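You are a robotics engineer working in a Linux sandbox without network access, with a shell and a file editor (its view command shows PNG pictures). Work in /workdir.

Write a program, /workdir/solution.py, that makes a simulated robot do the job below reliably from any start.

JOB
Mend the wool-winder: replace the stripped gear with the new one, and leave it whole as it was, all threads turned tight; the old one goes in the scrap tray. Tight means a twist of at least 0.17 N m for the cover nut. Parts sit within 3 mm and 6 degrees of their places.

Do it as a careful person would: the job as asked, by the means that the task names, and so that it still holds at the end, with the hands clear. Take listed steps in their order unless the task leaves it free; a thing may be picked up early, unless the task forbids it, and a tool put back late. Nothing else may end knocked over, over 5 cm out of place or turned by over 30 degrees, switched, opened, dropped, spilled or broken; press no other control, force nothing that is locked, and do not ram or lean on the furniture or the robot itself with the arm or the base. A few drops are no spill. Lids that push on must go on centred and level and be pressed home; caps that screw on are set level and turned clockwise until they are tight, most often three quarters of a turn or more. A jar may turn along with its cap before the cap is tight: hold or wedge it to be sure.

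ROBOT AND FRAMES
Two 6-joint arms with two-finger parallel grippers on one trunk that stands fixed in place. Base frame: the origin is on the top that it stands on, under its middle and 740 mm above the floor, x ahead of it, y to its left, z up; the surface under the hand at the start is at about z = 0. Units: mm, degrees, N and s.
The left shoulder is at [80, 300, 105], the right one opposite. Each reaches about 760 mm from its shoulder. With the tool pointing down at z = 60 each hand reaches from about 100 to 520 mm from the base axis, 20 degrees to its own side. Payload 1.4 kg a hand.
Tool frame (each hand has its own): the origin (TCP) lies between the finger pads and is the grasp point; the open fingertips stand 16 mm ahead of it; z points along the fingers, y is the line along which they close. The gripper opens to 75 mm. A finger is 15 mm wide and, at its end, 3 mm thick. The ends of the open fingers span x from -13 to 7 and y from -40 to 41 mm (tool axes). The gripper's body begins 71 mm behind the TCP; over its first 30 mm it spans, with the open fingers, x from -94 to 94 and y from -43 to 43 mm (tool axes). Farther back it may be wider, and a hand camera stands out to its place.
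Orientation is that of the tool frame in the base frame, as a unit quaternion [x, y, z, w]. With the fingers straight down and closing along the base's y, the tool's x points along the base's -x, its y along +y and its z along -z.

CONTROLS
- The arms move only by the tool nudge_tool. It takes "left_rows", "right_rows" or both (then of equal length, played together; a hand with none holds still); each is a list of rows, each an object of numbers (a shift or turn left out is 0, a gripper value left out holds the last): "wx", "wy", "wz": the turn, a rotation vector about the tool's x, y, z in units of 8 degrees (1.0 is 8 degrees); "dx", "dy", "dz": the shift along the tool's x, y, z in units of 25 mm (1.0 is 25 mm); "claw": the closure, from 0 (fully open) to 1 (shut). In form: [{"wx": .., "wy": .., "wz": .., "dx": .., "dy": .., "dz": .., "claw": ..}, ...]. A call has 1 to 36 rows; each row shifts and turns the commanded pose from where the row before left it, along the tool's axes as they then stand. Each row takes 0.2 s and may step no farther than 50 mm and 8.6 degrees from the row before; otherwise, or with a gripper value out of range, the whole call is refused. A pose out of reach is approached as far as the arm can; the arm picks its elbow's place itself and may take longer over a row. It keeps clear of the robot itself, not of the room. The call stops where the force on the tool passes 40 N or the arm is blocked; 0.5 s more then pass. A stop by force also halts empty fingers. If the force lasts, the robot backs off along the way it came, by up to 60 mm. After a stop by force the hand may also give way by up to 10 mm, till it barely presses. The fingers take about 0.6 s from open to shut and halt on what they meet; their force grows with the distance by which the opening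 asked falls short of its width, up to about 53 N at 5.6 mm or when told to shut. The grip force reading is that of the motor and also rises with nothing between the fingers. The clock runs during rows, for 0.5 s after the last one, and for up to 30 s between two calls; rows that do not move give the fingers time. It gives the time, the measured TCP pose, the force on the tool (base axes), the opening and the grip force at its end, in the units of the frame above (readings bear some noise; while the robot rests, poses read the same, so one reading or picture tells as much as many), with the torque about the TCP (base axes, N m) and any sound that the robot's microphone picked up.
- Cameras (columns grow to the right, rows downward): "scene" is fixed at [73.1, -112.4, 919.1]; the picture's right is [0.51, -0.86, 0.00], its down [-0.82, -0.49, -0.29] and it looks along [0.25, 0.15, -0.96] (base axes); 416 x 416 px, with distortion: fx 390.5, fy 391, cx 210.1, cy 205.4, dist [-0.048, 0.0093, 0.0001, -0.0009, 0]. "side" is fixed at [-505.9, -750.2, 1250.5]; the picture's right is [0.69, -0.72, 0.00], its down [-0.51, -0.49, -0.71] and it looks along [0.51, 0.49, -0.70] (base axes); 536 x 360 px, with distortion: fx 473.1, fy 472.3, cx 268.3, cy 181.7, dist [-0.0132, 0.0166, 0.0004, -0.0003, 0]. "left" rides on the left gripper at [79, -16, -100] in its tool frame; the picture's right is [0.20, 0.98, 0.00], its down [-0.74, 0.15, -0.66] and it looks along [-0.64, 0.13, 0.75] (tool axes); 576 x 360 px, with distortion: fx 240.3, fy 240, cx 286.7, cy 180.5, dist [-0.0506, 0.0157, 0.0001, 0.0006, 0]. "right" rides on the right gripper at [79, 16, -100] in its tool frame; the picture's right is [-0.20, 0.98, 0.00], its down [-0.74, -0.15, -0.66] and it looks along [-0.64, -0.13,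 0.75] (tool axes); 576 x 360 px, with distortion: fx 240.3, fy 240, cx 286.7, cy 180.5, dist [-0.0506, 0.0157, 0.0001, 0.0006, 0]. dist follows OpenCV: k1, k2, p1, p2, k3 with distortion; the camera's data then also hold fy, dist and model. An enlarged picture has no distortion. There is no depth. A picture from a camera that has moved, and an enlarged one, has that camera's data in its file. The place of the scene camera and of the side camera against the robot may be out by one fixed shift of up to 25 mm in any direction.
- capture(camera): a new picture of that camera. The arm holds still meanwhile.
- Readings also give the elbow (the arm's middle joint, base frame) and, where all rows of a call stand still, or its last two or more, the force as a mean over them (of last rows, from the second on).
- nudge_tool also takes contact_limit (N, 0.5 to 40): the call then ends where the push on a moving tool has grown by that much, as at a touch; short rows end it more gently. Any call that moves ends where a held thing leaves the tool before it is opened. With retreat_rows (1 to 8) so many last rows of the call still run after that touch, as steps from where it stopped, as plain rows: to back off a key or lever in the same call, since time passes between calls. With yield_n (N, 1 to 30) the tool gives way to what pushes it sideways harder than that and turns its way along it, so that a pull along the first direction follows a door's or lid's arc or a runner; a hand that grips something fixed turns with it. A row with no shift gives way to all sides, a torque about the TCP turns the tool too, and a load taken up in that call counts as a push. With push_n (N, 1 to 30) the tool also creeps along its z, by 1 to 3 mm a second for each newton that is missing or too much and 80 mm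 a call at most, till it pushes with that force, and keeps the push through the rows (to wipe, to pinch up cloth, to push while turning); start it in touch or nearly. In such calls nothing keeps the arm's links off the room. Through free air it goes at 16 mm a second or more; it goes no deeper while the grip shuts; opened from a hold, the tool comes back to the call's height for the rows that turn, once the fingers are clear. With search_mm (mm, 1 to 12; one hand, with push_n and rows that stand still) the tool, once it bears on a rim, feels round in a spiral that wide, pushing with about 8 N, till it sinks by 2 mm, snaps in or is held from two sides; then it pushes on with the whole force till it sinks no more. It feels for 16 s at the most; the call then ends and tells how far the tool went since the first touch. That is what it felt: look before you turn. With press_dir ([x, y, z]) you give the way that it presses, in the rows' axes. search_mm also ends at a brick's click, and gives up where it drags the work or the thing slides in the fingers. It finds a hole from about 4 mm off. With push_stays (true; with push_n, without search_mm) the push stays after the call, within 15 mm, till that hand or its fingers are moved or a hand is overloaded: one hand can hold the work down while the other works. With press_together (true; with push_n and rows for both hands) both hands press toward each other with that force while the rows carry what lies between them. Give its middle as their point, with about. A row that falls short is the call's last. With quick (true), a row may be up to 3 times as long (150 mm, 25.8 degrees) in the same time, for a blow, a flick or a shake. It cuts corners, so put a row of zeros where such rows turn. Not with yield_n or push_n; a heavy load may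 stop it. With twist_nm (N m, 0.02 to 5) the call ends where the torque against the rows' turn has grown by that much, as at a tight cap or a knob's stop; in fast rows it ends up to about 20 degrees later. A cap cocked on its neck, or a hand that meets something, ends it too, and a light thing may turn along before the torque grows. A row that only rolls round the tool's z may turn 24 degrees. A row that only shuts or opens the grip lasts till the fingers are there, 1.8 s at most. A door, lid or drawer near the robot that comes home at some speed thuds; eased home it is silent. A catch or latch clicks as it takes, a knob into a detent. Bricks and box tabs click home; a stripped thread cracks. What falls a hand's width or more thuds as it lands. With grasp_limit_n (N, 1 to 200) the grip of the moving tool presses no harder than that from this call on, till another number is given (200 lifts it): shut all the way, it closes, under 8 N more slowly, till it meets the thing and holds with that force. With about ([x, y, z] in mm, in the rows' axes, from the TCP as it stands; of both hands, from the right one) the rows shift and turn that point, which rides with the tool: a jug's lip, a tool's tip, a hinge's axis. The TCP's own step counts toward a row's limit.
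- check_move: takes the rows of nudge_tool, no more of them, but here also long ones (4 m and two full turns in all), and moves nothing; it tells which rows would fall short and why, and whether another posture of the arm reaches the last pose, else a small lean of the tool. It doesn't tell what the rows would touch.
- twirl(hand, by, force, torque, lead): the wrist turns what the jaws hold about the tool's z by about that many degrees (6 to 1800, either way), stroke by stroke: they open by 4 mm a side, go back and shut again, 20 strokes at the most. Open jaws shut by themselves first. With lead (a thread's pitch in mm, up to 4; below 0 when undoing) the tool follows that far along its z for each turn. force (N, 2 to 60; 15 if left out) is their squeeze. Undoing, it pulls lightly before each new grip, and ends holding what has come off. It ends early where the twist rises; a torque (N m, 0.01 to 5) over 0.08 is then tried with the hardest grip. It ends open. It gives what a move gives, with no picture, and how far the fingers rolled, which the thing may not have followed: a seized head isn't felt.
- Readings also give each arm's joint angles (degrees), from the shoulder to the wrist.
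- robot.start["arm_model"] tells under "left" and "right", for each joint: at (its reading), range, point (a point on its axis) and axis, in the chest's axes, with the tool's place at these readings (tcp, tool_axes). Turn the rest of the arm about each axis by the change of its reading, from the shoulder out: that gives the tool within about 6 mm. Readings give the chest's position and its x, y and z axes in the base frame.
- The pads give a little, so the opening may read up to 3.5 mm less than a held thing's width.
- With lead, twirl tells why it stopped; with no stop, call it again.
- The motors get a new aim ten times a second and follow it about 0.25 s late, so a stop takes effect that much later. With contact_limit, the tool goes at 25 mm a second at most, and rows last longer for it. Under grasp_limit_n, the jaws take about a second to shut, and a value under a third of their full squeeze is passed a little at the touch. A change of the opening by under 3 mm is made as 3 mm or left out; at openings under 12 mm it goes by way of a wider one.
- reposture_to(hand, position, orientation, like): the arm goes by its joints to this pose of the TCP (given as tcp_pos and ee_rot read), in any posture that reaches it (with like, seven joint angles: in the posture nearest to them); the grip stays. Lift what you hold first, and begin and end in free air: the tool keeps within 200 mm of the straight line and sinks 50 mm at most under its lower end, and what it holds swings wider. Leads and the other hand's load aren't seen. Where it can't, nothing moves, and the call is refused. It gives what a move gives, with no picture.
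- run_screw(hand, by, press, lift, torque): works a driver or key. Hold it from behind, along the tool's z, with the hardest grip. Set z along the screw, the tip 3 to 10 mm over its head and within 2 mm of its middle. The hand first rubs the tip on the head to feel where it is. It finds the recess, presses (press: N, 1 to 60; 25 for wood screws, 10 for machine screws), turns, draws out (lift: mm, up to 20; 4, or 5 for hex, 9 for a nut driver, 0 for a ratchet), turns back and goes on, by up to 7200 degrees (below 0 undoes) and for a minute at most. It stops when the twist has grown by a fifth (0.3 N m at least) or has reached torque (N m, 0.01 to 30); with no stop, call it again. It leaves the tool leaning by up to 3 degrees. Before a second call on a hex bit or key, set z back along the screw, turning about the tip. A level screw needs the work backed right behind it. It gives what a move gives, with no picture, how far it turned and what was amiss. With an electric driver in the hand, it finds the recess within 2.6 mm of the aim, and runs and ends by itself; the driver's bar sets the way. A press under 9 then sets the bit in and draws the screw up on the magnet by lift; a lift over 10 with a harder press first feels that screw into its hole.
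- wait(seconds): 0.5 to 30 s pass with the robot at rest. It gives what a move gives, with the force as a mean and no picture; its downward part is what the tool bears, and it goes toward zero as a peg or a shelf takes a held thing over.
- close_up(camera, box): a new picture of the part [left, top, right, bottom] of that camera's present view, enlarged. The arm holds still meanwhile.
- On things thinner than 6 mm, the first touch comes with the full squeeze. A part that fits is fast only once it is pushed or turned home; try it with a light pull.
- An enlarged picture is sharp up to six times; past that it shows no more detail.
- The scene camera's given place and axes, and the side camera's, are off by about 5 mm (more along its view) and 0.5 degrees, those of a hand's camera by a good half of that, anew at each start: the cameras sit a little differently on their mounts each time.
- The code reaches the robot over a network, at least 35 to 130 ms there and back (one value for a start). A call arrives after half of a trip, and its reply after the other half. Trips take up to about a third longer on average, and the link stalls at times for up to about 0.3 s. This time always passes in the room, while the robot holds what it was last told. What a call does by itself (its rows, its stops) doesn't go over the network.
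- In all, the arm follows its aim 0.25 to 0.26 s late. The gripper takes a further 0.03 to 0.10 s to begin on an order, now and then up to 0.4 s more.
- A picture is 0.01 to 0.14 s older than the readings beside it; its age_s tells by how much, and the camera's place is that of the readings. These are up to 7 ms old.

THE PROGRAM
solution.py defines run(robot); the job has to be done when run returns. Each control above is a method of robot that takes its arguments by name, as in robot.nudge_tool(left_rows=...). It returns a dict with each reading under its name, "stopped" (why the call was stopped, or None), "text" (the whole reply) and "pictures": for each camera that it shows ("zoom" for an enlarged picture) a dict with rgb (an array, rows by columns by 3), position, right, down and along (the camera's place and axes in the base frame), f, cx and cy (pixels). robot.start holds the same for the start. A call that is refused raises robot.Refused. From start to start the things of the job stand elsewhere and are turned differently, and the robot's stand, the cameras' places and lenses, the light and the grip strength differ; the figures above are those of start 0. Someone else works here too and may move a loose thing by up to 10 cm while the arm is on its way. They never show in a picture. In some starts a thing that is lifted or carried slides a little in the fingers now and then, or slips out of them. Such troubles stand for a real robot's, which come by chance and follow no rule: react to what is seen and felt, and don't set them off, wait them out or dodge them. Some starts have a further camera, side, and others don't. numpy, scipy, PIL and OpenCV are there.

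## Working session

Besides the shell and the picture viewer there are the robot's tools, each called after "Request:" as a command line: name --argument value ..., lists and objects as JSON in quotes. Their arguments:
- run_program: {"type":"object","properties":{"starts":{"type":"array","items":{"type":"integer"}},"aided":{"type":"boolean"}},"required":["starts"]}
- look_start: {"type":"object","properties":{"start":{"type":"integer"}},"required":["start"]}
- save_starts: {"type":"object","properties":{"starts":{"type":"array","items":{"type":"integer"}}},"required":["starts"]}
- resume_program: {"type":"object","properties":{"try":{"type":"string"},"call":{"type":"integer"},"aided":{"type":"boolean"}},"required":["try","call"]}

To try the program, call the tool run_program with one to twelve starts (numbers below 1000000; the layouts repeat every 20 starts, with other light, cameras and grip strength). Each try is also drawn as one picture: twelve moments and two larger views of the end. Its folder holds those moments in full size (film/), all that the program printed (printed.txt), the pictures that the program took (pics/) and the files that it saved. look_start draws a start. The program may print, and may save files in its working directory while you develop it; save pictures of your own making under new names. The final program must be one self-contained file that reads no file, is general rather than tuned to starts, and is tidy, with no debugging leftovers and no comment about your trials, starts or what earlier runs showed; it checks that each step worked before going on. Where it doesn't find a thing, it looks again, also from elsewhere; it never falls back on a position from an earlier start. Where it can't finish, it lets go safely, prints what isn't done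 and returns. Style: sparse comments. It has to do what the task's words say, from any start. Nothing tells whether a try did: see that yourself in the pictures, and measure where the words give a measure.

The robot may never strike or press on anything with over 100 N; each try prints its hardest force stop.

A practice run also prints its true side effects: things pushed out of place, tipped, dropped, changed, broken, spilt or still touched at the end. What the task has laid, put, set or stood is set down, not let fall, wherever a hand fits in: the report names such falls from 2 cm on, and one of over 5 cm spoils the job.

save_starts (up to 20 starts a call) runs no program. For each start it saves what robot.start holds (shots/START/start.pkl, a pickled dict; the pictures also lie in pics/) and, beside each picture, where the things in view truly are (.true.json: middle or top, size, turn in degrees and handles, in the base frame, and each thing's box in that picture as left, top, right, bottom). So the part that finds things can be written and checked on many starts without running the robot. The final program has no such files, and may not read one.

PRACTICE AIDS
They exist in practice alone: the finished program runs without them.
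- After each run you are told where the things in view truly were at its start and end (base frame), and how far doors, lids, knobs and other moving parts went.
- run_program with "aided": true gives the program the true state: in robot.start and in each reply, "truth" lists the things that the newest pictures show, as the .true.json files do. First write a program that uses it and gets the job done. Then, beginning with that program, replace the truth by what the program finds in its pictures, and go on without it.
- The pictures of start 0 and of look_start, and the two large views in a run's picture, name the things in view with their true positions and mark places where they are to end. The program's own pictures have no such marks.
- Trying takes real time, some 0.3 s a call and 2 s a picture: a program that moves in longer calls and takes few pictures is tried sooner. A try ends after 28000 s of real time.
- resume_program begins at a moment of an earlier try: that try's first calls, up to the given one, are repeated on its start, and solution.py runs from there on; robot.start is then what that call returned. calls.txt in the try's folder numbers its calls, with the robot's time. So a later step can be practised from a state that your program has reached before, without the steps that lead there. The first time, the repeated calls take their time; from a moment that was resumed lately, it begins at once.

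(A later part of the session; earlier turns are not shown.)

```bash
cd /workdir && sed -n 520,1080p solution.py
```

```text
    spot, yaw, score = best(spot[:2], (1.5 * step, 1.5 * step), fine, step / 3)
    return flat(*spot, yaw), float(score)


# The pale looks still hold where glare washes a colour out.
MARKS = {
    'board': [('green', True, outline(362, 132, 0, 80)), ('green', False, outline(378, 148, 0, 80))],
    'base': [('blue', True, outline(122, 34, 20)), ('green', False, outline(126, 39, 16)),
             ('blue', False, outline(138, 51, 12))],
    'pale base': [('pale blue', True, outline(122, 34, 20)), ('green', False, outline(126, 39, 16)),
                  ('green', True, outline(140, 53, 12))],
    'fitted wheel': [('pale red', True, ring(20, 56) + (DRIVE_X, 0, 0))],
    'tray': [('orange', True, np.vstack([outline(45, 37, 18, 24), ring(20, 4)])),
             ('orange', False, outline(58, 50, 18, 24))],
    'new gear': [('white', True, np.vstack([ring(12, 8), ring(8, 8)])), ('white', False, ring(25, 5)),
                 ('green', True, ring(27, 0))],
}


class Sheet:
    """A view, made coarse, in three layers: the likeness to a material and the edges by their direction."""

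    def __init__(self, view, camera, screens, colours, point, cell):
        self.view, self.back, self.screens = view, inv(camera), screens
        scale = min(1, put(self.back, point)[2] / view.f / cell)
        size = np.maximum(np.round(view.size * scale), 8).astype(int)
        self.scale = size / view.size
        small, colours = (cv2.resize(layer, tuple(size), interpolation=cv2.INTER_AREA)
                          for layer in (view.smooth, colours))
        gx, gy = self.slopes(small)
        strength = (gx * gx + gy * gy).sum(2) + (0.06 * (small.mean(2) + 25)) ** 2
        self.layers = np.float32(np.dstack([colours - 0.3, (gx * gx - gy * gy).sum(2) / strength,
                                            2 * (gx * gy).sum(2) / strength]))

    @staticmethod
    def slopes(image):
        return cv2.Sobel(image, -1, 1, 0) / 8, cv2.Sobel(image, -1, 0, 1) / 8

    def pixels(self, points):
        return np.clip((self.view.project(put(self.back, points)) + 0.5) * self.scale - 0.5, -150, 600)

    def scores(self, chunks, shifts):
        """How well the shape of these convex chunks is met at each shift in pixels."""
        corners = [self.pixels(chunk) for chunk in chunks]
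        low, high = np.floor(np.vstack(corners).min(0)) - 4, np.ceil(np.vstack(corners).max(0)) + 5
        size = (high - low).astype(int)
        mask = np.zeros(4 * size[::-1], np.float32)
        for uv in corners:
            cv2.fillConvexPoly(mask, cv2.convexHull(np.int32(4 * (uv - low) + 2)), 1)
        mask = cv2.resize(mask, tuple(size), interpolation=cv2.INTER_AREA)
        band = cv2.dilate(mask, np.ones((5, 5))) - mask
        gx, gy = self.slopes(mask)
        weight = np.hypot(gx, gy) + 1e-6
        shape = np.dstack([mask / mask.sum() - band / band.sum(), (gx * gx - gy * gy) / weight / weight.sum(),
                           2 * gx * gy / weight / weight.sum()])
        first, last = shifts.min(0), shifts.max(0)
        window = cv2.warpAffine(self.layers, np.c_[np.eye(2), -low - first], tuple(size + last - first))
        met = cv2.dilate(cv2.matchTemplate(window, shape, cv2.TM_CCORR), np.ones((3, 3)))
        return met[shifts[:, 1] - first[1], shifts[:, 0] - first[0]]


def attitudes(tilts, step, yaws=(0,)):
    found = []
    for tilt, yaw in product(tilts, yaws):
        for a in np.linspace(0, 2 * np.pi, int(360 * np.sin(np.radians(tilt)) / step) + 1, endpoint=False):
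            found.append(turn(tilt * np.array([np.cos(a), np.sin(a), 0])) @ turn((0, 0, yaw)))
    return found


def match_shape(sheets, chunks, turns, middle, span, step, ground, most):
    """For each turn, how well a shape is met at best near the middle, and its pose there; the best first.

    Its lowest point is on the ground, or up to so much over it.
    """
    centre = (np.vstack(chunks).min(0) + np.vstack(chunks).max(0)) / 2
    spots = middle + np.array(list(product(*(np.arange(-(s // step), s // step + 1) * step for s in span))))
    shifts = [np.round(sheet.pixels(spots) - sheet.pixels(middle)).astype(int) for sheet in sheets]
    found = []
    for R in turns:
        turned = [(chunk - centre) @ R.T for chunk in chunks]
        air = spots[:, 2] + np.vstack(turned)[:, 2].min() - ground
        score = np.mean([sheet.scores([chunk + middle for chunk in turned], shift)
                         for sheet, shift in zip(sheets, shifts)], 0)
        score -= 0.06 * ramp(air, 3, 7) + 0.03 * (np.maximum(air - most, 0) + np.maximum(-3 - air, 0))
        spot = spots[score > score.max() - 0.003].mean(0)
        found.append((float(score.max()), frame(spot - R @ centre, R), spot))
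    return sorted(found, key=lambda item: -item[0])


# ---------------------------------------------------------------- arms

JOINTS = [0, 1, 3, 4, 5, 6]
STIFFNESS = np.array([375, 375, 375, 22, 15, 15])


def spin(axis, point, degrees):
    R = cv2.Rodrigues(axis * np.radians(degrees))[0]
    return frame(point - R @ point, R)


def downward(p, yaw):
    """The tool pointing down; at yaw 0 it closes along y and its camera is toward -x."""
    return frame(p, turn((0, 0, yaw)) @ np.diag([-1.0, 1, -1]))


def tool_yaw(T):
    return yaw_of(T @ downward((0, 0, 0), 0))


class Chain:
    def __init__(self, model, chest):
        self.axes = unit(np.array(model['axis'], float)[JOINTS])
        self.points = np.array(model['point'], float)[JOINTS] + chest
        self.home, self.limits = np.array(model['at'], float)[JOINTS], np.array(model['range'], float)[JOINTS]
        self.tool = frame(model['tcp'] + chest, Rotation.from_matrix(np.transpose(model['tool_axes'])).as_matrix())

    def forward(self, q):
        T, axes, points = np.eye(4), [], []
        for axis, point, angle in zip(self.axes, self.points, q - self.home):
            axes.append(T[:3, :3] @ axis)
            points.append(T[:3, :3] @ point + T[:3, 3])
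            T = T @ spin(axis, point, angle)
        return T @ self.tool, np.array(axes), np.array(points)

    def solve(self, target, seed=None):
        """The joint angles for a pose, whatever their limits; None if it is out of reach."""
        if seed is None:
            reach = target[:2, 3] - self.points[0, :2]
            azimuth = np.degrees(np.arctan2(reach[1], reach[0]))
            roll = wrap(np.degrees(np.arctan2(-target[0, 1], target[1, 1])) - azimuth)
            seed = self.home + [azimuth * self.axes[0, 2], 0, 10, -10, 0, roll * np.sign(self.axes[5, 2])]
        q = np.array(seed, float)
        for _ in range(25):
            T, axes, points = self.forward(q)
            error = np.r_[target[:3, 3] - T[:3, 3], 150 * cv2.Rodrigues(target[:3, :3] @ T[:3, :3].T)[0][:, 0]]
            if norm(error) < 0.1:
                return q
            J = np.c_[np.cross(axes, T[:3, 3] - points), 150 * axes].T
            step = np.degrees(np.linalg.solve(J.T @ J + 20 * np.eye(6), J.T @ error))
            q += step * min(1, 25 / np.abs(step).max())
        return None

    def slack(self, q):
        return float(np.minimum(q - self.limits[:, 0], self.limits[:, 1] - q).min())

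    def eased(self, T, q):
        """The pose that has these joint angles, with the wrist bent no farther than it can be."""
        excess = q[3] - self.limits[3, 1] + 0.5
        return self.forward(q - excess * np.eye(6)[3])[0] if excess > 0 else T

    def bent(self, read, q, errors):
        """Where the tool is when it reads so. errors: 6 joint offsets, 3 sags, the tilt and height of the foot."""
        _, axes, points = self.forward(q)
        angles = errors[:6].copy()
        angles[1:4] += errors[6:9] * norm((points[5] - points[1:4])[:, :2], axis=1) / 300
        T = frame(points[0] + (0, 0, errors[11]), turn((errors[9], errors[10], 0))) @ frame(-points[0])
        for axis, point, angle in zip(axes, points, angles):
            T = T @ spin(axis, point, angle)
        return T @ read


class Belief:
    """A Kalman filter over both arms' errors, their cameras' seats and the winder's place on the board."""

    ARM = np.array([0.9, 0.6, 0.6, 2.2, 2.0, 2.2, 0.6, 0.6, 0.8, 0.3, 0.7, 2.0])
    SEAT = np.array([0.25, 0.2, 0.5, 0.3, 0.3, 0.3])
    NOISE = np.array([0.4, 0.4, 0.25, 0.08, 0.08, 0.1])

    def __init__(self):
        self.x = np.zeros(39)
        self.P = np.diag(np.r_[self.ARM, self.SEAT, self.ARM, self.SEAT, 50, 50, 10] ** 2)
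        self.play = {}

    def winder(self, x=None):
        x = self.x if x is None else x
        return flat(x[36], x[37], 0, x[38])

    def loosen(self, mm, degrees):
        self.P[36:, 36:] += np.diag([mm, mm, degrees]) ** 2

    def set_winder(self, T):
        self.x[36:] = T[0, 3], T[1, 3], yaw_of(T)
        self.loosen(30, 10)

    def tool(self, arm, read, q, x=None):
        x = self.x if x is None else x
        return frame(self.play.get(arm.name, 0)) @ arm.chain.bent(read, q, x[arm.slot:arm.slot + 12])

    def seat(self, arm, x=None):
        x = self.x if x is None else x
        return twist(x[arm.slot + 12:arm.slot + 18]) @ arm.camera_seat

    def update(self, arm, fit, centre):
        """Take in a sighting of the winder. What stays unexplained counts as play, till the next one."""
        pivot, first = frame(centre), arm.name not in self.play
        self.play[arm.name] = np.zeros(3)

        def miss(x):
            seen = self.tool(arm, arm.read, arm.q, x) @ self.seat(arm, x) @ fit.T
            return untwist(inv(self.winder(x) @ pivot) @ seen @ pivot)

        joints = np.arange(arm.slot, arm.slot + 6)
        self.P[joints, joints] += 0.015 ** 2
        gap = miss(self.x)
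        H = np.array([miss(self.x + 0.01 * e) - gap for e in np.eye(39)]).T / 0.01
        noise = 2 * inv(fit.info) + np.diag(self.NOISE ** 2)
        if not first and gap @ np.linalg.solve(H @ self.P @ H.T + noise, gap) > 40:
            self.loosen(10, 5)
        S = H @ self.P @ H.T + noise
        if gap @ np.linalg.solve(S, gap) > 40:
            S += 10 * noise
        gain = self.P @ H.T @ inv(S)
        self.x -= gain @ gap
        self.P -= gain @ S @ gain.T
        self.play[arm.name] = -self.winder()[:3, :3] @ (self.NOISE ** 2 * np.linalg.solve(noise, miss(self.x)))[:3]


class Setback(Exception):
    """A step didn't work as planned."""


class Arm:
    """Takes and gives poses as the tool truly stands, so far as the belief knows it."""

    def __init__(self, robot, belief, name):
        self.robot, self.belief, self.name, self.slot = robot, belief, name, 18 * (name == 'right')
        self.chain = Chain(robot.start['arm_model'][name], np.array(robot.start['chest position']))
        self.foot = self.chain.points[0, :2]
        self.other, self.held, self.gripped, self.strain, self.heard = None, None, 0.0, None, ''
        self.note(robot.start)
        self.lens = View(robot.start['pictures'][name])
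        self.mount = self.camera_seat = inv(self.read) @ self.lens.T

    def note(self, reply):
        mine = {key[len(self.name) + 1:]: value for key, value in reply.items() if key.startswith(self.name + '_')}
        self.read = frame(mine['tcp_pos'], Rotation.from_quat(mine['ee_rot']).as_matrix())
        self.q, self.width = np.array(mine['joint angles'])[JOINTS], mine['grip_width']
        self.force, self.torque = np.array(mine.get('mean force', mine['force'])), np.array(mine['wrist_torque'])
        self.stopped = reply['stopped']
        self.heard += reply.get('heard') or ''
        if f'{self.name} hand' in (self.stopped or ''):
            self.strain = None

    def emptied(self):
        return self.held is not None and self.width < self.gripped - 4.5

    def pose(self):
        return self.belief.tool(self, self.read, self.q)

    def camera(self):
        return self.pose() @ self.belief.seat(self)

    def skin(self):
        return put(self.pose(), hand_skin(round(self.width)))

    def lowest(self, T, load=None):
        """The least height of the hand at a pose, and of a part that it holds."""
        points = [solid.points for solid in hand_solids(round(self.width))]
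        return put(T, np.vstack(points + ([put(load.T, load.skin)] if load else [])))[:, 2].min()

    def azimuth(self, p):
        return float(np.degrees(np.arctan2(p[1] - self.foot[1], p[0] - self.foot[0])))

    def off_shoulder(self, T, width):
        """How far the hand and its camera keep from the arm's own shoulder at a pose."""
        shoulder = put(inv(T) @ flat(*self.foot, 118, self.azimuth(put(T, (-44, 0, -150)))), (12, 0, 0))
        body = np.maximum(np.abs(shoulder - (-27, 0, -80)) - (17, width / 2, 6), 0)
        return min(norm(body) - 84, norm(shoulder - self.mount[:3, 3]) - 75)

    def slack(self, T, width):
        """How far, at a pose, the joints keep from their limits and the hand from the shoulder."""
        q, offsets = self.chain.solve(T), self.belief.x[self.slot:self.slot + 6]
        return -1.0 if q is None else min(self.chain.slack(q - offsets), self.off_shoulder(T, width))

    def leaned(self, T):
        """The pose, leaning outward as far as it has to for the wrist to get there."""
        outward = turn((0, 0, self.azimuth(T[:3, 3])))[:, 1]
        for lean in range(0, 60, 3):
            leaning = frame(T[:3, 3], turn(-lean * outward) @ T[:3, :3])
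            q = self.chain.solve(leaning)
            if q is not None and q[3] - self.belief.x[self.slot + 3] < self.chain.limits[3, 1] - 3:
                return leaning
        return T

    def line(self, A, B, mm=30.0, degrees=8.0):
        """Poses from A to B, swinging round the arm's foot and rolling the way that the wrist can."""
        def numbers(T):
            tilt = unit(np.cross((0, 0, -1), T[:3, 2])) * (180 - tilt_of(T))
            yaw = tool_yaw(frame(R=turn(-tilt)) @ T)
            azimuth = self.azimuth(T[:3, 3])
            return np.r_[azimuth, norm(T[:2, 3] - self.foot), T[2, 3], tilt[:2], azimuth + wrap(yaw - azimuth)]

        def pose(azimuth, radius, z, tilt_x, tilt_y, yaw):
            return frame(put(flat(*self.foot, z, azimuth), (radius, 0, 0)),
                         turn((tilt_x, tilt_y, 0)) @ downward((0, 0, 0), yaw)[:3, :3])

        a, b = numbers(A), numbers(B)
        count = int(max(norm((B - A)[:3, 3]) / mm, norm((b - a)[3:]) / degrees)) + 2
        steps = np.r_[0.5, np.ones(count - 2), 0.5]
        return [pose(*v) for v in a + np.outer(np.cumsum(steps) / steps.sum(), b - a)]

    def through(self, corners):
        return [T for A, B in zip(corners, corners[1:]) if norm(untwist(inv(A) @ B)) > 0.1 for T in self.line(A, B)]

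    def reading_for(self, T, q):
        read = T
        for _ in range(2):
            q = self.chain.solve(read, q)
            if q is None:
                raise Setback('a pose is out of reach')
            read = read @ inv(self.belief.tool(self, read, q)) @ T
        return read, q

    def bearing(self, T, force, at=(0, 0, 0)):
        """Where to aim the soft joints so that the tool, held at T, bears with this force at a point of its own."""
        q = self.chain.solve(T, self.q)
        reached, axes, points = self.chain.forward(q)
        torques = np.cross(axes, put(T, at) - points) @ force / 1000
        return self.chain.forward(q + np.degrees(torques / STIFFNESS))[0] @ inv(reached) @ T

    def nudge(self, rows, **options):
        for first in range(0, len(rows), 36):
            reply = self.robot.nudge_tool(**{self.name + '_rows': rows[first:first + 36]}, **options)
            self.note(reply)
            self.other.note(reply)
            if self.emptied():
                raise Setback(f'the {self.held.name} has slipped out')
            if self.stopped:
                return False
        return True

    def rows(self, poses, aim=None, split=True):
        """Rows through the poses, from where the tool is or else from where it was last aimed."""
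        last, q = (self.read, self.q) if aim is None else self.reading_for(aim, self.q)
        rows = []
        for T in poses:
            read, q = self.reading_for(T, q)
            read = self.chain.eased(read, q)
            step = untwist(inv(last) @ read) / (25, 25, 25, 8, 8, 8)
            count = int(split * max(norm(step[:3]) / 1.95, norm(step[3:]) / 1.07)) + 1
            rows += [dict(zip(('dx', 'dy', 'dz', 'wx', 'wy', 'wz'), map(float, step / count)))] * count
            last = read
        return rows

    def follow(self, poses, aim=None, **options):
        return self.nudge(self.rows(poses, aim), **options)

    def go(self, T, mm=30.0, aim=None, **options):
        return self.follow(self.line(self.pose() if aim is None else aim, T, mm), aim, **options)

    def bear(self, T, force, at=(0, 0, 0)):
        """Pull up, or with a force below 0 push down, keeping the pose T."""
        goal, aim = self.bearing(T, np.array([0.0, 0, force]), at), self.strain and self.strain[1]
        self.strain = T, goal
        self.go(goal, 1.5, aim)

    def relax(self):
        if self.strain:
            (T, aim), self.strain = self.strain, None
            self.go(T, 1.5, aim)

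    def draw_off(self):
        """Leave what the fingertips bear on; if they have caught in it, they are rolled and tipped free."""
        self.relax()
        for roll, lean in ((15, 0), (0, 12), (-20, 0), (0, 12), (20, 0)):
            start = self.pose()
            for _ in range(3):
                self.go(frame(self.pose()[:3, 3] + (0, 0, 8), start[:3, :3]) @ flat(0, 0, 2), 2)
                if (self.pose() - start)[2, 3] > 7:
                    return self.go(backed(self.pose(), 15), 4)
            tip = backed(self.pose(), -16)
            rock = turn(lean * unit(np.cross(tip[:3, 2], (0, 0, -1))) + roll * np.sign(tip[2, 1]) * tip[:3, 2])
            self.go(backed(frame(tip[:3, 3] + (0, 0, 7), rock @ tip[:3, :3]), 14), 2)
        raise Setback('the fingertips have caught in the winder')

    def lower(self, T, beyond):
        """Go down toward a pose, or that far beyond it, till something is met; gives the height over it."""
        height = np.inf
        for _ in range(4):
            met = not self.go(raised(T, -beyond), 1.2, contact_limit=5)
            height, before = (self.pose() - T)[2, 3], height
            if not met or height < 1 or before - height < 1:
                break
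        return height

    def feel_down(self, T, within):
        """Bearing on a rim over a pose, feel for the hole; False if the tool doesn't get that near its height."""
        for _ in range(3):
            self.nudge([{'dz': 0.0}] * 2, push_n=5, search_mm=5)
            if self.lower(raised(self.pose(), (T - self.pose())[2, 3]), 2) < within:
                return True
        return False

    def settle(self, T, within=0.4, tries=4):
        for _ in range(tries):
            miss = untwist(inv(T) @ self.pose())
            if norm(miss[:2]) < within and abs(miss[2]) < 1.5 and norm(miss[3:]) < 0.6:
                break
            self.follow([T])

    def jaws(self, width, force=200):
        self.nudge([{'claw': float(np.clip(1 - width / 75, 0, 1))}], grasp_limit_n=force)

    def look(self, spots=(), whole=True):
        """Pictures of the hand's camera: the whole view and an enlarged one of each (point, size) in it."""
        views = [View(self.robot.capture(camera=self.name)['pictures'][self.name])] if whole else []
        back, size = inv(self.camera()), self.lens.size
        for point, mm in spots:
            P = put(back, point)
            uv = self.lens.project(P)
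            if P[2] > 30 and self.lens.inside(uv, -20):
                half = size * np.clip(mm * self.lens.f / P[2] / size[1], 1 / 6, 0.7) / 2
                uv = np.clip(uv, half, size - half)
                box = [int(v) for v in np.r_[uv - half, uv + half]]
                views.append(View(self.robot.close_up(camera=self.name, box=box)['pictures']['zoom']))
        if views:
            self.read = views[-1].T @ inv(self.mount)
        return views

    def find_fingertips(self):
        """The camera's true seat, from the open fingertips in its view."""
        tool = self.pose()
        views = self.look([(put(tool, (0, side * self.width / 2, 6)), 50) for side in (-1, 1)])
        fit = Fit(views, fingertips(self.width), inv(self.camera_seat), [3, 3, 3, 0.3, 0.3, 0.3], (), (0, 0, 10))
        found = min(fit.match_of(fit.solid == side) for side in (0, 1)) > 0.65
        if found:
            self.camera_seat = inv(fit.T)
        return found


# ---------------------------------------------------------------- the bench

class Part:
    """T is its pose in the frame of its holder: the winder, an arm or, with None, the bench.

    holds: the heights and widths at which it can be gripped, the usual one first. It goes onto a peg that ends
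    at the height peg, and looks the same after a turn by period. It counts as lost till it is seen to rest well.
    """

    def __init__(self, name, solids, seat=np.eye(4), holds=((0, 0),), peg=0.0, period=360):
        self.name, self.solids, self.seat, self.holds, self.width = name, solids, seat, holds, holds[0][1]
        self.peg, self.period, self.holder, self.T, self.lost, self.fast = peg, period, 'winder', seat, False, False
        self.skin, self.hulls = skin_of(solids), [planes_of(solid.points) for solid in solids]
        self.height, self.half = self.skin[:, 2].max(), np.abs(self.skin[:, :2]).max(0)
        self.long, self.look = self.half[0] > 2 * self.half[1], solids[0].look
        self.yaws = (90, 270) if self.long else range(0, 360, 10)
        self.phases = (0, -period / 3, period / 3) if period < 360 else (0,)
        self.model = [(solid, np.eye(4)) for solid in solids]
        plain = [solid for solid in solids if solid.look == self.look]
        self.chunks, body = [chunk for solid in plain for chunk in solid.chunks], skin_of(plain)
        inner, top = (0.85 * body + 0.15 * body.mean(0))[::len(body) // 50 + 1], body[0, 2]
        self.marks = [(self.look, True, inner), (self.look, False, outline(*self.half + 6 + top / 2, top / 2, 24))]
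        self.marks += [('black', True, outline(3, 12, 16, 12) + (HANDLE_X, 0, 0))] * int(self.long)
        self.reversal = frame((0, 0, top), turn((180, 0, 0)))

    def grasp(self, yaw, pitch=0, height=None):
        at = flat(HANDLE_X * self.long, 0, self.holds[0][0] if height is None else height, yaw)
        return at @ frame(R=turn((0, pitch, 0))) @ downward((0, 0, 10), 0)

    def standoff(self, grasp):
        """How far back from a grasp the fingertips are clear of the part."""
        return max(26, 24 - put(inv(grasp), self.skin)[:, 2].min())

    def settle(self):
        """Note that it is in its seat."""
        self.T, self.lost = self.seat @ flat(0, 0, 0, yaw_of(inv(self.seat) @ self.T)), False


class Bench:
    """Where everything is, and the looks that keep it known."""

    def __init__(self, robot):
        self.robot, self.belief = robot, Belief()
        self.left, self.right = self.arms = [Arm(robot, self.belief, name) for name in ('left', 'right')]
        self.left.other, self.right.other = self.right, self.left
        self.base, self.tray = Part('base', BASE), Part('scrap tray', TRAY)
        self.cover = Part('cover', COVER, flat(np.mean(STUD_X), 0, COVER_FOOT), [(12.5, 9.5)], HUB_TOP)
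        self.nuts = [Part('cover nut', NUT, flat(x, 0, NUT_FOOT), [(11, 24), (7, 24)], STUD_TOP, 36) for x in STUD_X]
        self.wheel = Part('hand wheel', WHEEL, flat(DRIVE_X, 0, 46.4), [(7.5, 53.5)], HUB_TOP)
        self.cone = Part('cone', CONE, flat(SPINDLE_X, 0, 46.4), [(38, 30)], HUB_TOP)
        self.old, self.new = (Part(name, solids, flat(IDLER_X, 0, 20, 7.5), [(17.6, 15.5), (8, 35)], PIN_TOP, 15)
                              for name, solids in (('stripped gear', OLD_GEAR), ('new gear', NEW_GEAR)))
        self.parts = [self.base, self.cover, *self.nuts, self.wheel, self.cone, self.old, self.new, self.tray]
        self.new.holder = self.tray.holder = None
        self.board, self.leeway = flat(0, 0, -999), 0

    def pose_of(self, part):
        if part.holder is None:
            return part.T
        return (self.belief.winder() if part.holder == 'winder' else part.holder.pose()) @ part.T

    def middle_of(self, part):
        return put(self.pose_of(part), (0, 0, part.height / 2))

    def assign(self, part, holder, T=None):
        """Note the part's holder, and its pose in the base frame if that has changed."""
        T = self.pose_of(part) if T is None else T
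        for arm in self.arms:
            arm.held = part if arm is holder else None if arm.held is part else arm.held
        part.holder, part.T = holder, np.eye(4)
        part.T = inv(self.pose_of(part)) @ T

    def off_seat(self, part):
        """How far a part is beside its seat and over it, and how much it leans."""
        T = inv(self.belief.winder() @ part.seat) @ self.pose_of(part)
        beside = norm(T[:2, 3]) + part.long * part.half[0] * abs(T[1, 0])
        return beside, T[2, 3], tilt_of(T)

    def seated(self, part):
        beside, over, lean = self.off_seat(part)
        return max(beside, over) < 2.8 and lean < 4

    def on_peg(self, part):
        beside, over, lean = self.off_seat(part)
        return beside < 6 and lean < 12 and part.seat[2, 3] + over < part.peg - 0.5

    def in_tray(self, part):
        T = inv(self.tray.T) @ self.pose_of(part)
        return part.holder is None and (np.abs(put(T, part.skin)) < (50, 42.5, 30)).all()

    def on_board(self, points):
        return (np.abs(put(inv(self.board), points)[..., :2]) < (372, 142)).all(-1)

    def obstacles(self, arm, skip=(), other_hand=True):
        points = [put(self.pose_of(part), part.skin) for part in self.parts
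                  if part not in skip and part.holder is not arm]
        points += [arm.other.skin()] * other_hand
        return np.vstack(points + [put(self.board, LEAFLET + (0, self.leeway, 0))])

    @staticmethod
    def clearance(points, poses, width, load=None, most=20.0):
        """How near the hand, and a part that it holds, comes to the points."""
        hulls, least = [solid.pieces[0] for solid in hand_solids(round(width))], most
        for T in poses:
            local = (points - T[:3, 3]) @ T[:3, :3]
            near = local[local[:, 2] < 16 + most]
            near = near[(np.abs(near[:, :2]) < (100 + most, 70 + most)).all(1)]
            least = min(least, gap_to(hulls, near))
            if load:
                near = put(inv(load.T), local)
                least = min(least, gap_to(load.hulls, near[near[:, 2] > -most]))
        return least

    def screens(self, camera, parts):
        """All that may hide the parts from a camera, in that camera's frame."""
        back = inv(camera)
        found = [(solid, back @ self.pose_of(part)) for part in self.parts if part not in parts
                 for solid in part.solids]
        return found + [(solid, back @ arm.pose()) for arm in self.arms for solid in finger_solids(round(arm.width))]

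    def fit_winder(self, arm, rough=False):
        """The winder's fit in the hand's camera or None, the point where it is surest, and the whole view."""
        winder = self.belief.winder()
        parts = [part for part in self.parts if part.holder == 'winder']
        solids = [(solid, part.T) for part in parts for solid in part.solids]
        centre = np.clip(put(inv(winder), arm.pose()[:3, 3]), (-110, -40, 40), (110, 40, 40))
        views = arm.look([(put(winder, (x, 0, 30)), 100) for x in (-95, -10, 85)])
        screens, fits = self.screens(arm.camera(), parts), []
        for span, marks in ((0, None), (20, MARKS['base']), (130, MARKS['pale base']), (130, MARKS['base']))[rough:]:
            guess = inv(arm.camera()) @ winder
            if span:
```

```bash
cd /workdir && sed -n 1080,1560p solution.py
```

```text
            if span:
                found, _ = search(views[0], arm.camera(), marks, 0, winder[:2, 3], (span, span),
                                  yaw_of(winder) + np.linspace(-1, 1, 13) * (6 + span / 4), 3 + span / 20)
                guess = Fit(views[:1], solids, inv(arm.camera()) @ found, [10, 10, 10, 5, 5, 5], screens, centre,
                            (16, 8, 3)).T
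            fits.append(Fit(views, solids, guess, [3, 3, 3, 1, 1, 1], screens, centre, (5, 2, 1)))
            if fits[-1].match > 0.6:
                break
        fit = max(fits, key=lambda fit: fit.match + 0.03 * (fit is fits[0]))
        good = fit.count > 150 and (fit.match > 0.45 or fit.match > 0.3 and fit.match_of(fit.outline) > 0.65)
        return fit if good else None, centre, views[0]

    def sight_winder(self, arm, rough=False):
        """Bring the belief up to date from the hand's camera; False if that doesn't show the winder."""
        fit, centre, view = self.fit_winder(arm, rough)
        if fit:
            self.belief.update(arm, fit, centre)
            self.look_round(arm, view)
        return fit is not None

    def sight(self, arm, part, sigma=(3, 3, 3, 0.7, 0.7, 5)):
        """Bring a part's pose up to date from enlarged views; False if it isn't near where it was thought."""
        T, middle = self.pose_of(part), part.height / 2
        spots = [(x, 0, 5) for x in (-80, 0, 80)] if part.long else [(0, 0, middle)]
        views = arm.look([(put(T, spot), 10 + 2 * np.hypot(part.half[1], middle)) for spot in spots], False)
        thought, screens = inv(arm.camera()) @ T, self.screens(arm.camera(), [part])
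        intact = 0.72 if part is self.old else 1

        def best(offsets, sigma, reaches):
            guesses = [thought @ twist(v) @ flat(0, 0, 0, yaw) for v, yaw in product(offsets, part.phases)]
            fits = [Fit(views, part.model, guess, sigma, screens, (0, 0, middle), reaches[first:])
                    for guess, first in product(guesses, range(1 + part.long))]
            return max(fits, key=lambda fit: fit.match + 0.03 * (fit is fits[0]))

        fit = best(np.zeros((1, 6)), sigma, (4, 1.8, 0.8))
        if fit.match < 0.66 * intact:
            offsets = 4 * np.vstack([np.eye(6)[:4], -np.eye(6)[:4]])
            wide = best(offsets, np.maximum(sigma, (4, 4, 3, 3, 3, 4)), (6, 2.5, 0.8))
            fit = wide if wide.match > fit.match + 0.1 else fit
        seen = fit.match > 0.45 * intact and fit.count > 15
        if seen:
            self.assign(part, part.holder, arm.camera() @ fit.T)
        return seen

    def marks_near(self, arm, part, view, span):
        yaws = yaw_of(part.T) + (np.linspace(-1, 1, 13) * (6 + span / 3) if part.long else np.zeros(1))
        return search(view, arm.camera(), part.marks, BOARD_TOP * self.on_board(part.T[:3, 3]), part.T[:2, 3],
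                      (span, span), yaws, 4, self.screens(arm.camera(), [part]))

    def spot(self, arm, part, view, span):
        """Seek a loose part in the hand's view, that far round its last place."""
        last, (found, score) = part.T, self.marks_near(arm, part, view, span)
        guesses = [found, last] if norm((found - last)[:2, 3]) < 10 else [found]
        if part.long:
            guesses = guesses[::-1] + [found @ flat(0, 0, 0, yaw) for yaw in (-8, 8, -16, 16)]
        for guess in guesses if score > 0.21 + span / 1500 else []:
            part.T = guess
            if self.sight(arm, part, (5, 5, 5, 1, 1, 8)):
                return True
        part.T = last
        return False

    def look_round(self, arm, view):
        """Seek anew the loose parts that the view ought to show and doesn't."""
        for part in self.parts:
            if part.holder is None and not part.lost and part is not self.tray:
                P = put(inv(arm.camera()) @ part.T, [(0, 0, part.height / 2)])
                if (P[0, 2] > 50 and view.inside(view.project(P), 25)[0]
                        and not any(hidden(solid, inv(T)[:3, 3], put(inv(T), P), 8)[0]
                                    for solid, T in self.screens(arm.camera(), [part]))
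                        and self.marks_near(arm, part, view, 8)[1] < 0.2):
                    self.spot(arm, part, view, 120)

    def sheet(self, view, camera, part, point):
        """A view made ready for seeking a part's shape. Pale parts have much the colour of the table."""
        screens = self.screens(camera, [part])
        colours = colour_map(view, part.look, screens)
        if part.look in ('cream', 'white', 'metal'):
            rays = view.rays(np.indices(view.size).T.reshape(-1, 2)) @ camera[:3, :3].T
            spots = camera[:3, 3] + rays * (BOARD_TOP - camera[2, 3]) / np.minimum(rays[:, 2:], -0.01)
            colours[~self.on_board(spots).reshape(colours.shape)] = 0.3
        return Sheet(view, camera, screens, colours, point, part.half[1] / 10)


# ---------------------------------------------------------------- handling

class Handling(Bench):
    """Ways, grasps and free places, and taking up and setting down."""

    def __init__(self, robot):
        super().__init__(robot)
        self.headroom, self.blocked = 0, []

    def way(self, arm, start, goal):
        """Poses of a way that goes up as little as clears everything, across and down."""
        points, other = self.obstacles(arm), arm.other.skin()
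        apart = self.clearance(other, [start, goal], arm.width, most=32) - 4
        least = max(T[2, 3] + max(0, 24 + self.headroom - arm.lowest(T, arm.held)) for T in (start, goal))
        if not arm.held and norm((goal - start)[:2, 3]) > 60:
            least = max(least, 110)
        for height, aside in product(np.arange(least, 260, 8), (0, 90)):
            ends = []
            for T in (start, goal):
                over = arm.leaned(raised(T, height - T[2, 3]))
                if aside and norm((T - arm.other.pose())[:3, 3]) < 250:
                    ends.append([raised(T, 20), arm.leaned(frame((0, aside * np.sign(arm.foot[1]), 20)) @ over)])
                else:
                    ends.append([T, over])
            first, last = ends[0][1], ends[1][1]
            across, legs = arm.line(first, last, 12), [arm.line(A, B, 12) for A, B in ends]
            if (min(arm.off_shoulder(T, arm.width) for T in across) > 0
                    and self.clearance(points, across, arm.width, arm.held, 40) > 7 + self.headroom / 2
                    and self.clearance(other, sum(legs, across), arm.width, most=32) > apart
                    and all(self.clearance(other if A is start or A is goal else points, leg, arm.width, arm.held) > 4
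                            for (A, _), leg in zip(ends, legs))):
                if arm.held and not aside and not self.headroom:
                    low = self.sagging(arm, [first] + arm.line(first, last, 20), points, start, goal)
                    return arm.through([start, low[0]]) + low[1:] + arm.through([low[-1], goal])
                return arm.through([start, *ends[0], *ends[1][::-1], goal])
        raise Setback('there is no free way')

    def sagging(self, arm, poses, points, start, goal):
        """The poses of a carry, each as low as is clear, with gentle slopes between them."""
        needs = []
        for T in poses:
            while (arm.lowest(T, arm.held) > 30 and arm.off_shoulder(raised(T, -6), arm.width) > 8
                   and self.clearance(points, [raised(T, -6)], arm.width, arm.held) > 16):
                T = raised(T, -6)
            needs.append(T[2, 3])
        needs[0], needs[-1] = max(needs[0], start[2, 3]), max(needs[-1], goal[2, 3])
        spots = np.array([T[:2, 3] for T in poses])
        heights = (needs - 0.7 * np.maximum(norm(spots[:, None] - spots, axis=2) - 20, 0)).max(1)
        return [raised(T, z - T[2, 3]) for T, z in zip(poses, heights)]

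    def travel(self, arm, goal):
        start = arm.pose()
        near = norm((goal - start)[:2, 3]) < 15 and norm(turn_of(inv(start) @ goal)) < 10
        poses = arm.line(start, goal) if near else self.way(arm, start, goal)
        if not arm.follow([arm.leaned(T) for T in poses[:-1]] + [goal]) or norm((arm.pose() - goal)[:3, 3]) > 12:
            self.headroom = 20
            raise Setback('the hand was stopped on its way')

    def rest(self, arm, inward=False):
        side, (x, y, yaw) = np.sign(arm.foot[1]), (270, 150, -35) if inward else (210, 490, 50)
        self.travel(arm, downward((x, side * y, 150 + 10 * inward), side * yaw))

    def make_way_for(self, arm):
        if abs(arm.other.pose()[1, 3]) < 470 or arm.other.pose()[2, 3] < 140:
            self.rest(arm.other)

    def viewpoints(self, arm, point, back, z, rolls):
        points = self.obstacles(arm, other_hand=False)
        poses = [downward(put(flat(point[0], point[1], z, yaw), (-back, 0, 0)), yaw)
                 for yaw in arm.azimuth(point) + np.array(rolls)]
        return [T for T in map(arm.leaned, poses) if norm(T[:2, 3] - arm.foot) > 110 and arm.slack(T, arm.width) > 2
                and self.clearance(points, [T], arm.width, arm.held) > 6]

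    @staticmethod
    def reaches(arm, T):
        return 100 < norm(T[:2, 3] - arm.foot) < 465

    @staticmethod
    def opening(width):
        return min(75, width + (14 if width < 20 else 20))

    def ease(self, arm, T, width, points):
        """How well the open hand gets to a pose and back from it: 1 with room to spare, below 0 not at all."""
        room = self.clearance(points, [backed(T, mm) for mm in (0, 12, 25)], self.opening(width))
        slack = min(arm.slack(raised(T, mm), self.opening(width)) for mm in (0, 20))
        return min(1, (room - 1.5) / 8, (slack - 2) / 6)

    def easiest(self, arm, part, options):
        """Of the options, each with the tool's poses that it calls for, those that serve, the best first."""
        points, found = self.obstacles(arm, [part]), []
        for option, poses in options:
            ease = min(self.ease(arm, T, part.width, points) for T in poses)
            roll = max(abs(wrap(tool_yaw(T) - arm.azimuth(T[:3, 3]))) for T in poses)
            if ease > 0:
                found.append((ease - roll / 1000, option))
        if not found:
            part.lost = part.holder is not arm
            raise Setback(f'the hand has no room at the {part.name}')
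        return [option for _, option in sorted(found, key=lambda item: -item[0])]

    def grasps(self, arm, part, places):
        """The grasps, in the part's frame, that serve at all these poses of it."""
        return self.easiest(arm, part, [(grasp, [T @ grasp for T in places]) for grasp in map(part.grasp, part.yaws)])

    def free_places(self, part, near, more, users):
        """Poses where the part stands clear of all else and in the users' reach, the handiest first.

        They lie on the board or, for the parts that show up on wood, on the table just beyond its left end.
        """
        def cells(points):
            index = np.clip(np.round(points[..., 1::-1] / 4 + (37, 130)), 0, (74, 225)).astype(int)
            return index[..., 0], index[..., 1]

        back, surface, empty = inv(self.board), np.zeros((75, 226), np.uint8), np.ones((75, 226), np.uint8)
        surface[4:-4, 39:-4] = 1
        surface[4:-4, 1:35] = part in (self.wheel, self.cover, *self.nuts)
        for other, T in [(other, self.pose_of(other)) for other in self.parts if other is not part] + list(more):
            empty[cells(put(back @ T, other.skin))] = 0
        inside, free = (4 * cv2.distanceTransform(area, cv2.DIST_L2, 5) for area in (surface, empty))
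        spots = np.array([(x, y, -BOARD_TOP * (x < -370)) for x in range(-504, 361, 12) for y in range(-132, 133, 12)])
        radii = np.array([norm(put(self.board, spots)[:, :2] - user.foot, axis=1) for user in users])
        in_reach = ((radii > 170) & (radii < 458)).all(0)
        spots, stretch = spots[in_reach], np.maximum(radii.max(0)[in_reach] - 420, 0)
        rim, found = part.skin[part.skin[:, 2] < 3][::3], []
        wanted = {self.cone: 65, self.cover: 25}.get(part, 40)
        for swing in range(-90, 91, 15) if part.long else [0]:
            yaw = yaw_of(back @ self.pose_of(part)) + swing
            under = cells(spots[:, None] + rim @ turn((0, 0, yaw)).T)
            room, edge = free[under].min(1), inside[under].min(1)
            cost = norm(put(self.board, spots)[:, :2] - near, axis=1) + 6 * np.maximum(wanted - room, 0)
            cost += 4 * (np.maximum(25 - edge, 0) + stretch) - spots[:, 2] * (40 if part.long else 10) + abs(swing) / 3
            found += [(cost[k], self.board @ flat(*spots[k], yaw)) for k in np.flatnonzero((room > 14) & (edge > 5))]
        return [T for _, T in sorted(found, key=lambda item: item[0])]

    def roomy_place(self, part, near, users, kept):
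        """The handiest free place at which each user's hand has room, or None."""
        points = [np.vstack([self.obstacles(arm, [part], False)] + [put(T, other.skin) for other, T in kept])
                  for arm in users]
        may_turn = part.period < 360 or (part.lost and not part.long)

        def handiest(arm, around, T):
            grasp, width = (inv(part.T), arm.gripped) if part.holder is arm else (part.grasp(90), part.width)
            turns = [arm.azimuth(T[:3, 3]) + roll - tool_yaw(T @ grasp) for roll in (0, 70, -70)]
            options = [T @ flat(0, 0, 0, yaw) for yaw in turns] if may_turn else [T]
            return max(((self.ease(arm, P @ grasp, width, around), P) for P in options), key=lambda item: item[0])

        best, best_ease = None, 0
        for rank, T in enumerate(self.free_places(part, near, kept, users)):
            found = [handiest(arm, around, T) for arm, around in zip(users, points)]
            if min(ease for ease, _ in found) > best_ease:
                best, best_ease = found[0][1], min(ease for ease, _ in found)
            if best_ease > max(0, 0.999 - rank / 100):
                break
        return best

    def parking(self, arm, shared=False):
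        """A place for what the arm holds that leaves room for the cover and for passing the gears between the arms."""
        part, kept = arm.held, list(self.blocked)
        if tilt_of(part.T) < 160:
            return self.righting(arm)
        if not shared and part not in (self.old, self.new) and self.new.holder != 'winder':
            place = self.roomy_place(self.new, (250, -40), self.arms, kept)
            kept += [(self.wheel, place)] * (place is not None)
        if self.cover.holder == self.old.holder == 'winder':
            place = self.roomy_place(self.cover, self.belief.winder()[:2, 3], [self.left], kept)
            kept += [(self.cover, place)] * (place is not None)
        for count in range(len(kept), -1, -1):
            place = self.roomy_place(part, self.pose_of(part)[:2, 3], [arm] + [arm.other] * shared, kept[:count])
            if place is not None:
                return place
        raise Setback(f'there is no room for the {part.name}')

    def righting(self, arm):
        """A place for a part held askew: such that it tips upright if the hand can lean so far, else lying handier."""
        part, points, options = arm.held, self.obstacles(arm), []
        steepest, lying = 30 if part in (self.cone, *self.nuts) else 64, 148 if part is self.wheel else 92
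        for pitch in range(-54, 55, 3):
            T = frame(R=turn((0, pitch, 0))) @ downward((0, 0, 0), 0)
            body, tilt = put(T @ part.T, part.skin), tilt_of(T @ part.T)
            T = frame(-np.r_[body.mean(0)[:2], body[:, 2].min()]) @ T
            if arm.lowest(T) > 2.5:
                options.append((tilt if tilt < steepest else 90 + abs(tilt - lying), T))
        near = arm.foot + 290 * unit(arm.pose()[:2, 3] - arm.foot)
        places = self.free_places(part, near, self.blocked, [arm])[:150:8]
        for (cost, T), place, roll in product(sorted(options, key=lambda item: item[0]), places, (0, 60, -60, 95, -95)):
            tool = flat(*place[:3, 3], arm.azimuth(place[:3, 3]) + roll) @ T
            outward = (tool @ part.T)[:2, 2] @ unit(place[:2, 3] - arm.foot)
            if ((cost < 90 or outward < 0.2) and self.clearance(points, [tool], arm.width, part) > 14
                    and self.ease(arm, tool, arm.gripped, points) > 0.6):
                return tool @ part.T
        raise Setback(f'there is no room for the {part.name}')

    def locate(self, arm, part):
        arm.jaws(75)
        for T in self.viewpoints(arm, part.T[:3, 3], 40, 130, (0, 60, -60, 105, -105))[:2]:
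            self.travel(arm, T)
            view = arm.look()[0]
            if self.spot(arm, part, view, 16) or self.spot(arm, part, view, 130):
                return self.look_round(arm, view)
        part.lost = True
        raise Setback(f'the {part.name} is not to be seen')

    def approach(self, arm, part, grasp, width):
        """Bring the open fingers round a part, by sight."""
        arm.jaws(self.opening(width))
        for _ in range(2):
            thought = self.pose_of(part)
            self.travel(arm, arm.leaned(backed(thought @ grasp, part.standoff(grasp))))
            if part.lost:
                self.sight(arm, part, (3, 3, 3, 4, 4, 5))
            elif not (self.sight_winder(arm) if part.holder == 'winder' else self.sight(arm, part)):
                raise Setback(f'the {part.name} is not where it was')
            if norm((self.pose_of(part) - thought)[:3, 3]) < 6:
                break
        T = self.pose_of(part) @ grasp
        self.travel(arm, arm.leaned(backed(T, part.standoff(grasp) - 5)))
        for _ in range(3):
            arm.go(T, 4, contact_limit=8)
            if (arm.pose() - T)[2, 3] < 3:
                break
        else:
            part.lost = True
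            raise Setback(f'the hand does not get down to the {part.name}')
        if not arm.stopped:
            arm.settle(T)

    @staticmethod
    def grip(arm, part, width, force):
        arm.jaws(0, force)
        arm.gripped = arm.width
        if abs(arm.width - width) > 3.5:
            part.lost = True
            raise Setback(f'the fingers have missed the {part.name}')

    def seize(self, arm, part, grasp, width=None):
        self.approach(arm, part, grasp, width or part.width)
        self.grip(arm, part, width or part.width, 40)
        self.assign(part, arm)
        part.T[1, 3] -= put(part.T, grasp[:3, 3])[1]

    def sight_held(self, arm):
        return self.sight(arm, arm.held, (1.2, 1.2, 1.2, 1, 1, 4)) or self.sight(arm, arm.held, (5, 5, 5, 8, 8, 8))

    def check_grip(self, arm):
        if not self.sight_held(arm):
            self.headroom = 20
            raise Setback(f'the {arm.held.name} has shifted in the fingers')

    @staticmethod
    def lift(arm, mm):
        """Raise the hand gently; if something holds it back, it returns."""
        start = arm.pose()
        if any(arm.go(arm.leaned(raised(start, mm)), 2, contact_limit=8) for _ in range(3)):
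            return True
        arm.go(start, 2)
        return False

    def pick_up(self, arm, part, place=None):
        """Take a loose part; if it lies too far off, the other arm fetches it first."""
        if not self.reaches(arm, part.T):
            if not self.reaches(arm.other, part.T):
                part.lost = True
                raise Setback(f'the {part.name} is out of reach')
            self.pick_up(arm.other, part)
            self.set_down(arm.other, self.parking(arm.other, True))
        self.make_way_for(arm)
        self.locate(arm, part)
        if not self.reaches(arm, part.T) and self.reaches(arm.other, part.T):
            raise Setback(f'the {part.name} lies too far off')
        self.seize(arm, part, self.grasps(arm, part, [part.T] + [place] * (place is not None))[0])
        arm.go(raised(arm.pose(), 16))
        self.check_grip(arm)

    def let_go(self, arm, holder):
        part, grasp = arm.held, inv(arm.held.T)
        self.assign(part, holder)
        part.lost, self.blocked = True, []
        arm.jaws(self.opening(arm.gripped))
        arm.go(arm.leaned(backed(arm.pose(), part.standoff(grasp))))

    def set_down(self, arm, place):
        part = arm.held
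        self.blocked.append((part, place))
        self.travel(arm, raised(place @ inv(part.T), 18 + self.headroom))
        unsure = not self.sight_held(arm)
        T = place @ inv(part.T)
        self.travel(arm, raised(T, 11 + self.headroom))
        if not -11 < arm.lower(T, 14) < 9 + 15 * unsure:
            raise Setback(f'the {part.name} does not come to stand at its place')
        self.let_go(arm, None)
        if not self.sight(arm, part) or tilt_of(part.T) > 8:
            raise Setback(f'the {part.name} does not stand upright yet')
        part.lost = False

    def offer(self, arm, seat):
        """Bring the held part square over its peg, by sight; gives the tool's pose for its seat."""
        part = arm.held
        for height in [HUB_TOP + 12] + [part.peg + 2.5] * 4:
            over = raised(seat, height - seat[2, 3])
            goal = arm.leaned(self.belief.winder() @ over @ inv(part.T))
            self.travel(arm, goal)
            arm.settle(goal, 0.3)
            if not self.sight_winder(arm):
                raise Setback('the winder is not to be seen')
            self.check_grip(arm)
            miss = untwist(inv(self.belief.winder() @ over) @ self.pose_of(part))
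            if height < HUB_TOP + 12 and norm(miss[:2]) + np.radians(abs(miss[5])) * part.half[0] / 2 < 0.7:
                break
        return self.belief.winder() @ seat @ inv(part.T)

    def slip_on(self, arm, seat):
        """Lower the held part onto its peg, a loose one all the way; gives the tool's pose for its seat."""
        part = arm.held
        loose, peg = part in (self.new, self.cover), part.peg - seat[2, 3]
        for _ in range(3):
            T = self.offer(arm, seat)
            if arm.lower(T, 2) < (4 if loose else peg - 1.5) or loose and arm.feel_down(T, 4):
                return T
            if not self.lift(arm, max(3, peg + 4 - (arm.pose() - T)[2, 3])):
                break
        raise Setback(f'the {part.name} does not go onto its peg')


# ---------------------------------------------------------------- seeking and recovering

class Seeking(Handling):
    """Finding things anew, and putting right what has gone wrong."""

    def __init__(self, robot):
        super().__init__(robot)
        self.scene_shift, self.failed = None, []

    def scene(self, inward=False):
        """The scene camera's view with the arms swung out, or in, and that camera's pose."""
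        for arm in self.arms:
            self.rest(arm, inward)
        view = View(self.robot.capture(camera='scene')['pictures']['scene'])
        return view, view.T if self.scene_shift is None else self.scene_shift @ view.T

    def outlooks(self):
        """Views of the board, each with its camera's pose: the scene camera's, then those of the hands."""
        yield from map(self.scene, (False, True))
        for arm, y in product(self.arms, (100, 280)):
            self.make_way_for(arm)
            self.travel(arm, arm.leaned(downward((260, y * np.sign(arm.foot[1]), 160), 0)))
            yield arm.look()[0], arm.camera()

    def survey(self, parts, marks, z, yaws, step):
        """Where on the board the parts' marks are, by the first view that shows them well or else by the best."""
        found = []
        for (view, camera), enough in zip(self.outlooks(), [0.25] * 2 + [0.5] * 4):
            screens = [(Hull(solid.points), T) for solid, T in self.screens(camera, parts)]
            found.append(search(view, camera, marks, z, self.board[:2, 3], (190, 400), yaws, step, screens))
            if found[-1][1] > enough:
                break
        return max(found, key=lambda item: item[1])[0]

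    def find_winder(self):
        arm = self.left
        for afresh in (False, True):
            if afresh:
                yaws = yaw_of(self.belief.winder()) + np.arange(-60, 61, 10)
                self.belief.set_winder(self.survey(self.parts, MARKS['pale base'], 0, yaws, 12))
            self.make_way_for(arm)
            for T in self.viewpoints(arm, self.belief.winder()[:3, 3], 40, 155, (0, 45, -45))[:2]:
                self.travel(arm, T)
                if self.sight_winder(arm, afresh):
                    return
        raise Setback('the winder is not to be seen')

    def seen_on_peg(self, part):
        arm, last, seat = self.left, self.pose_of(part), self.belief.winder() @ part.seat
        if norm((last - seat)[:2, 3]) < 40:
            guess = flat(*seat[:3, 3] + (0, 0, 2), yaw_of(seat if part.long else last))
            self.assign(part, 'winder', guess)
            arm.jaws(75)
            for T in self.viewpoints(arm, seat[:3, 3], 10, seat[2, 3] + part.height + 40, (0, 60, -60, 100, -100))[:2]:
                self.travel(arm, T)
                if self.sight_winder(arm) and self.sight(arm, part, (1.5, 1.5, 4, 2, 2, 4)) and self.on_peg(part):
                    return True
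        self.assign(part, None, last)
        return False

    def twin_at(self, part, point):
        """Whether another part of the same shape is known to be there."""
        return any(norm((self.middle_of(other) - point)[:2]) < 20 for other in self.parts
                   if other is not part and not other.lost and other.holds == part.holds)

    def candidates(self, part, scene):
        """Points where the scene camera shows something like the part, the likeliest first."""
        sheet, found = self.sheet(*scene, part, self.board[:3, 3]), []
        turns = attitudes([0], 20, range(0, 180, 10)) if part.long else attitudes((0, 95), 20)
        for x, y in product(range(-480, 481, 80), range(-170, 151, 80)):
            middle = put(self.board, (x, y, 25))
            score, _, spot = match_shape([sheet], part.chunks, turns, middle, (40, 40, 24), 4, BOARD_TOP, 45)[0]
            if not self.twin_at(part, spot) and min(norm(spot[:2] - arm.foot) for arm in self.arms) > 65:
                found.append((score - max(0, norm(spot[:2] - part.T[:2, 3]) - 150) / 700, spot))
```

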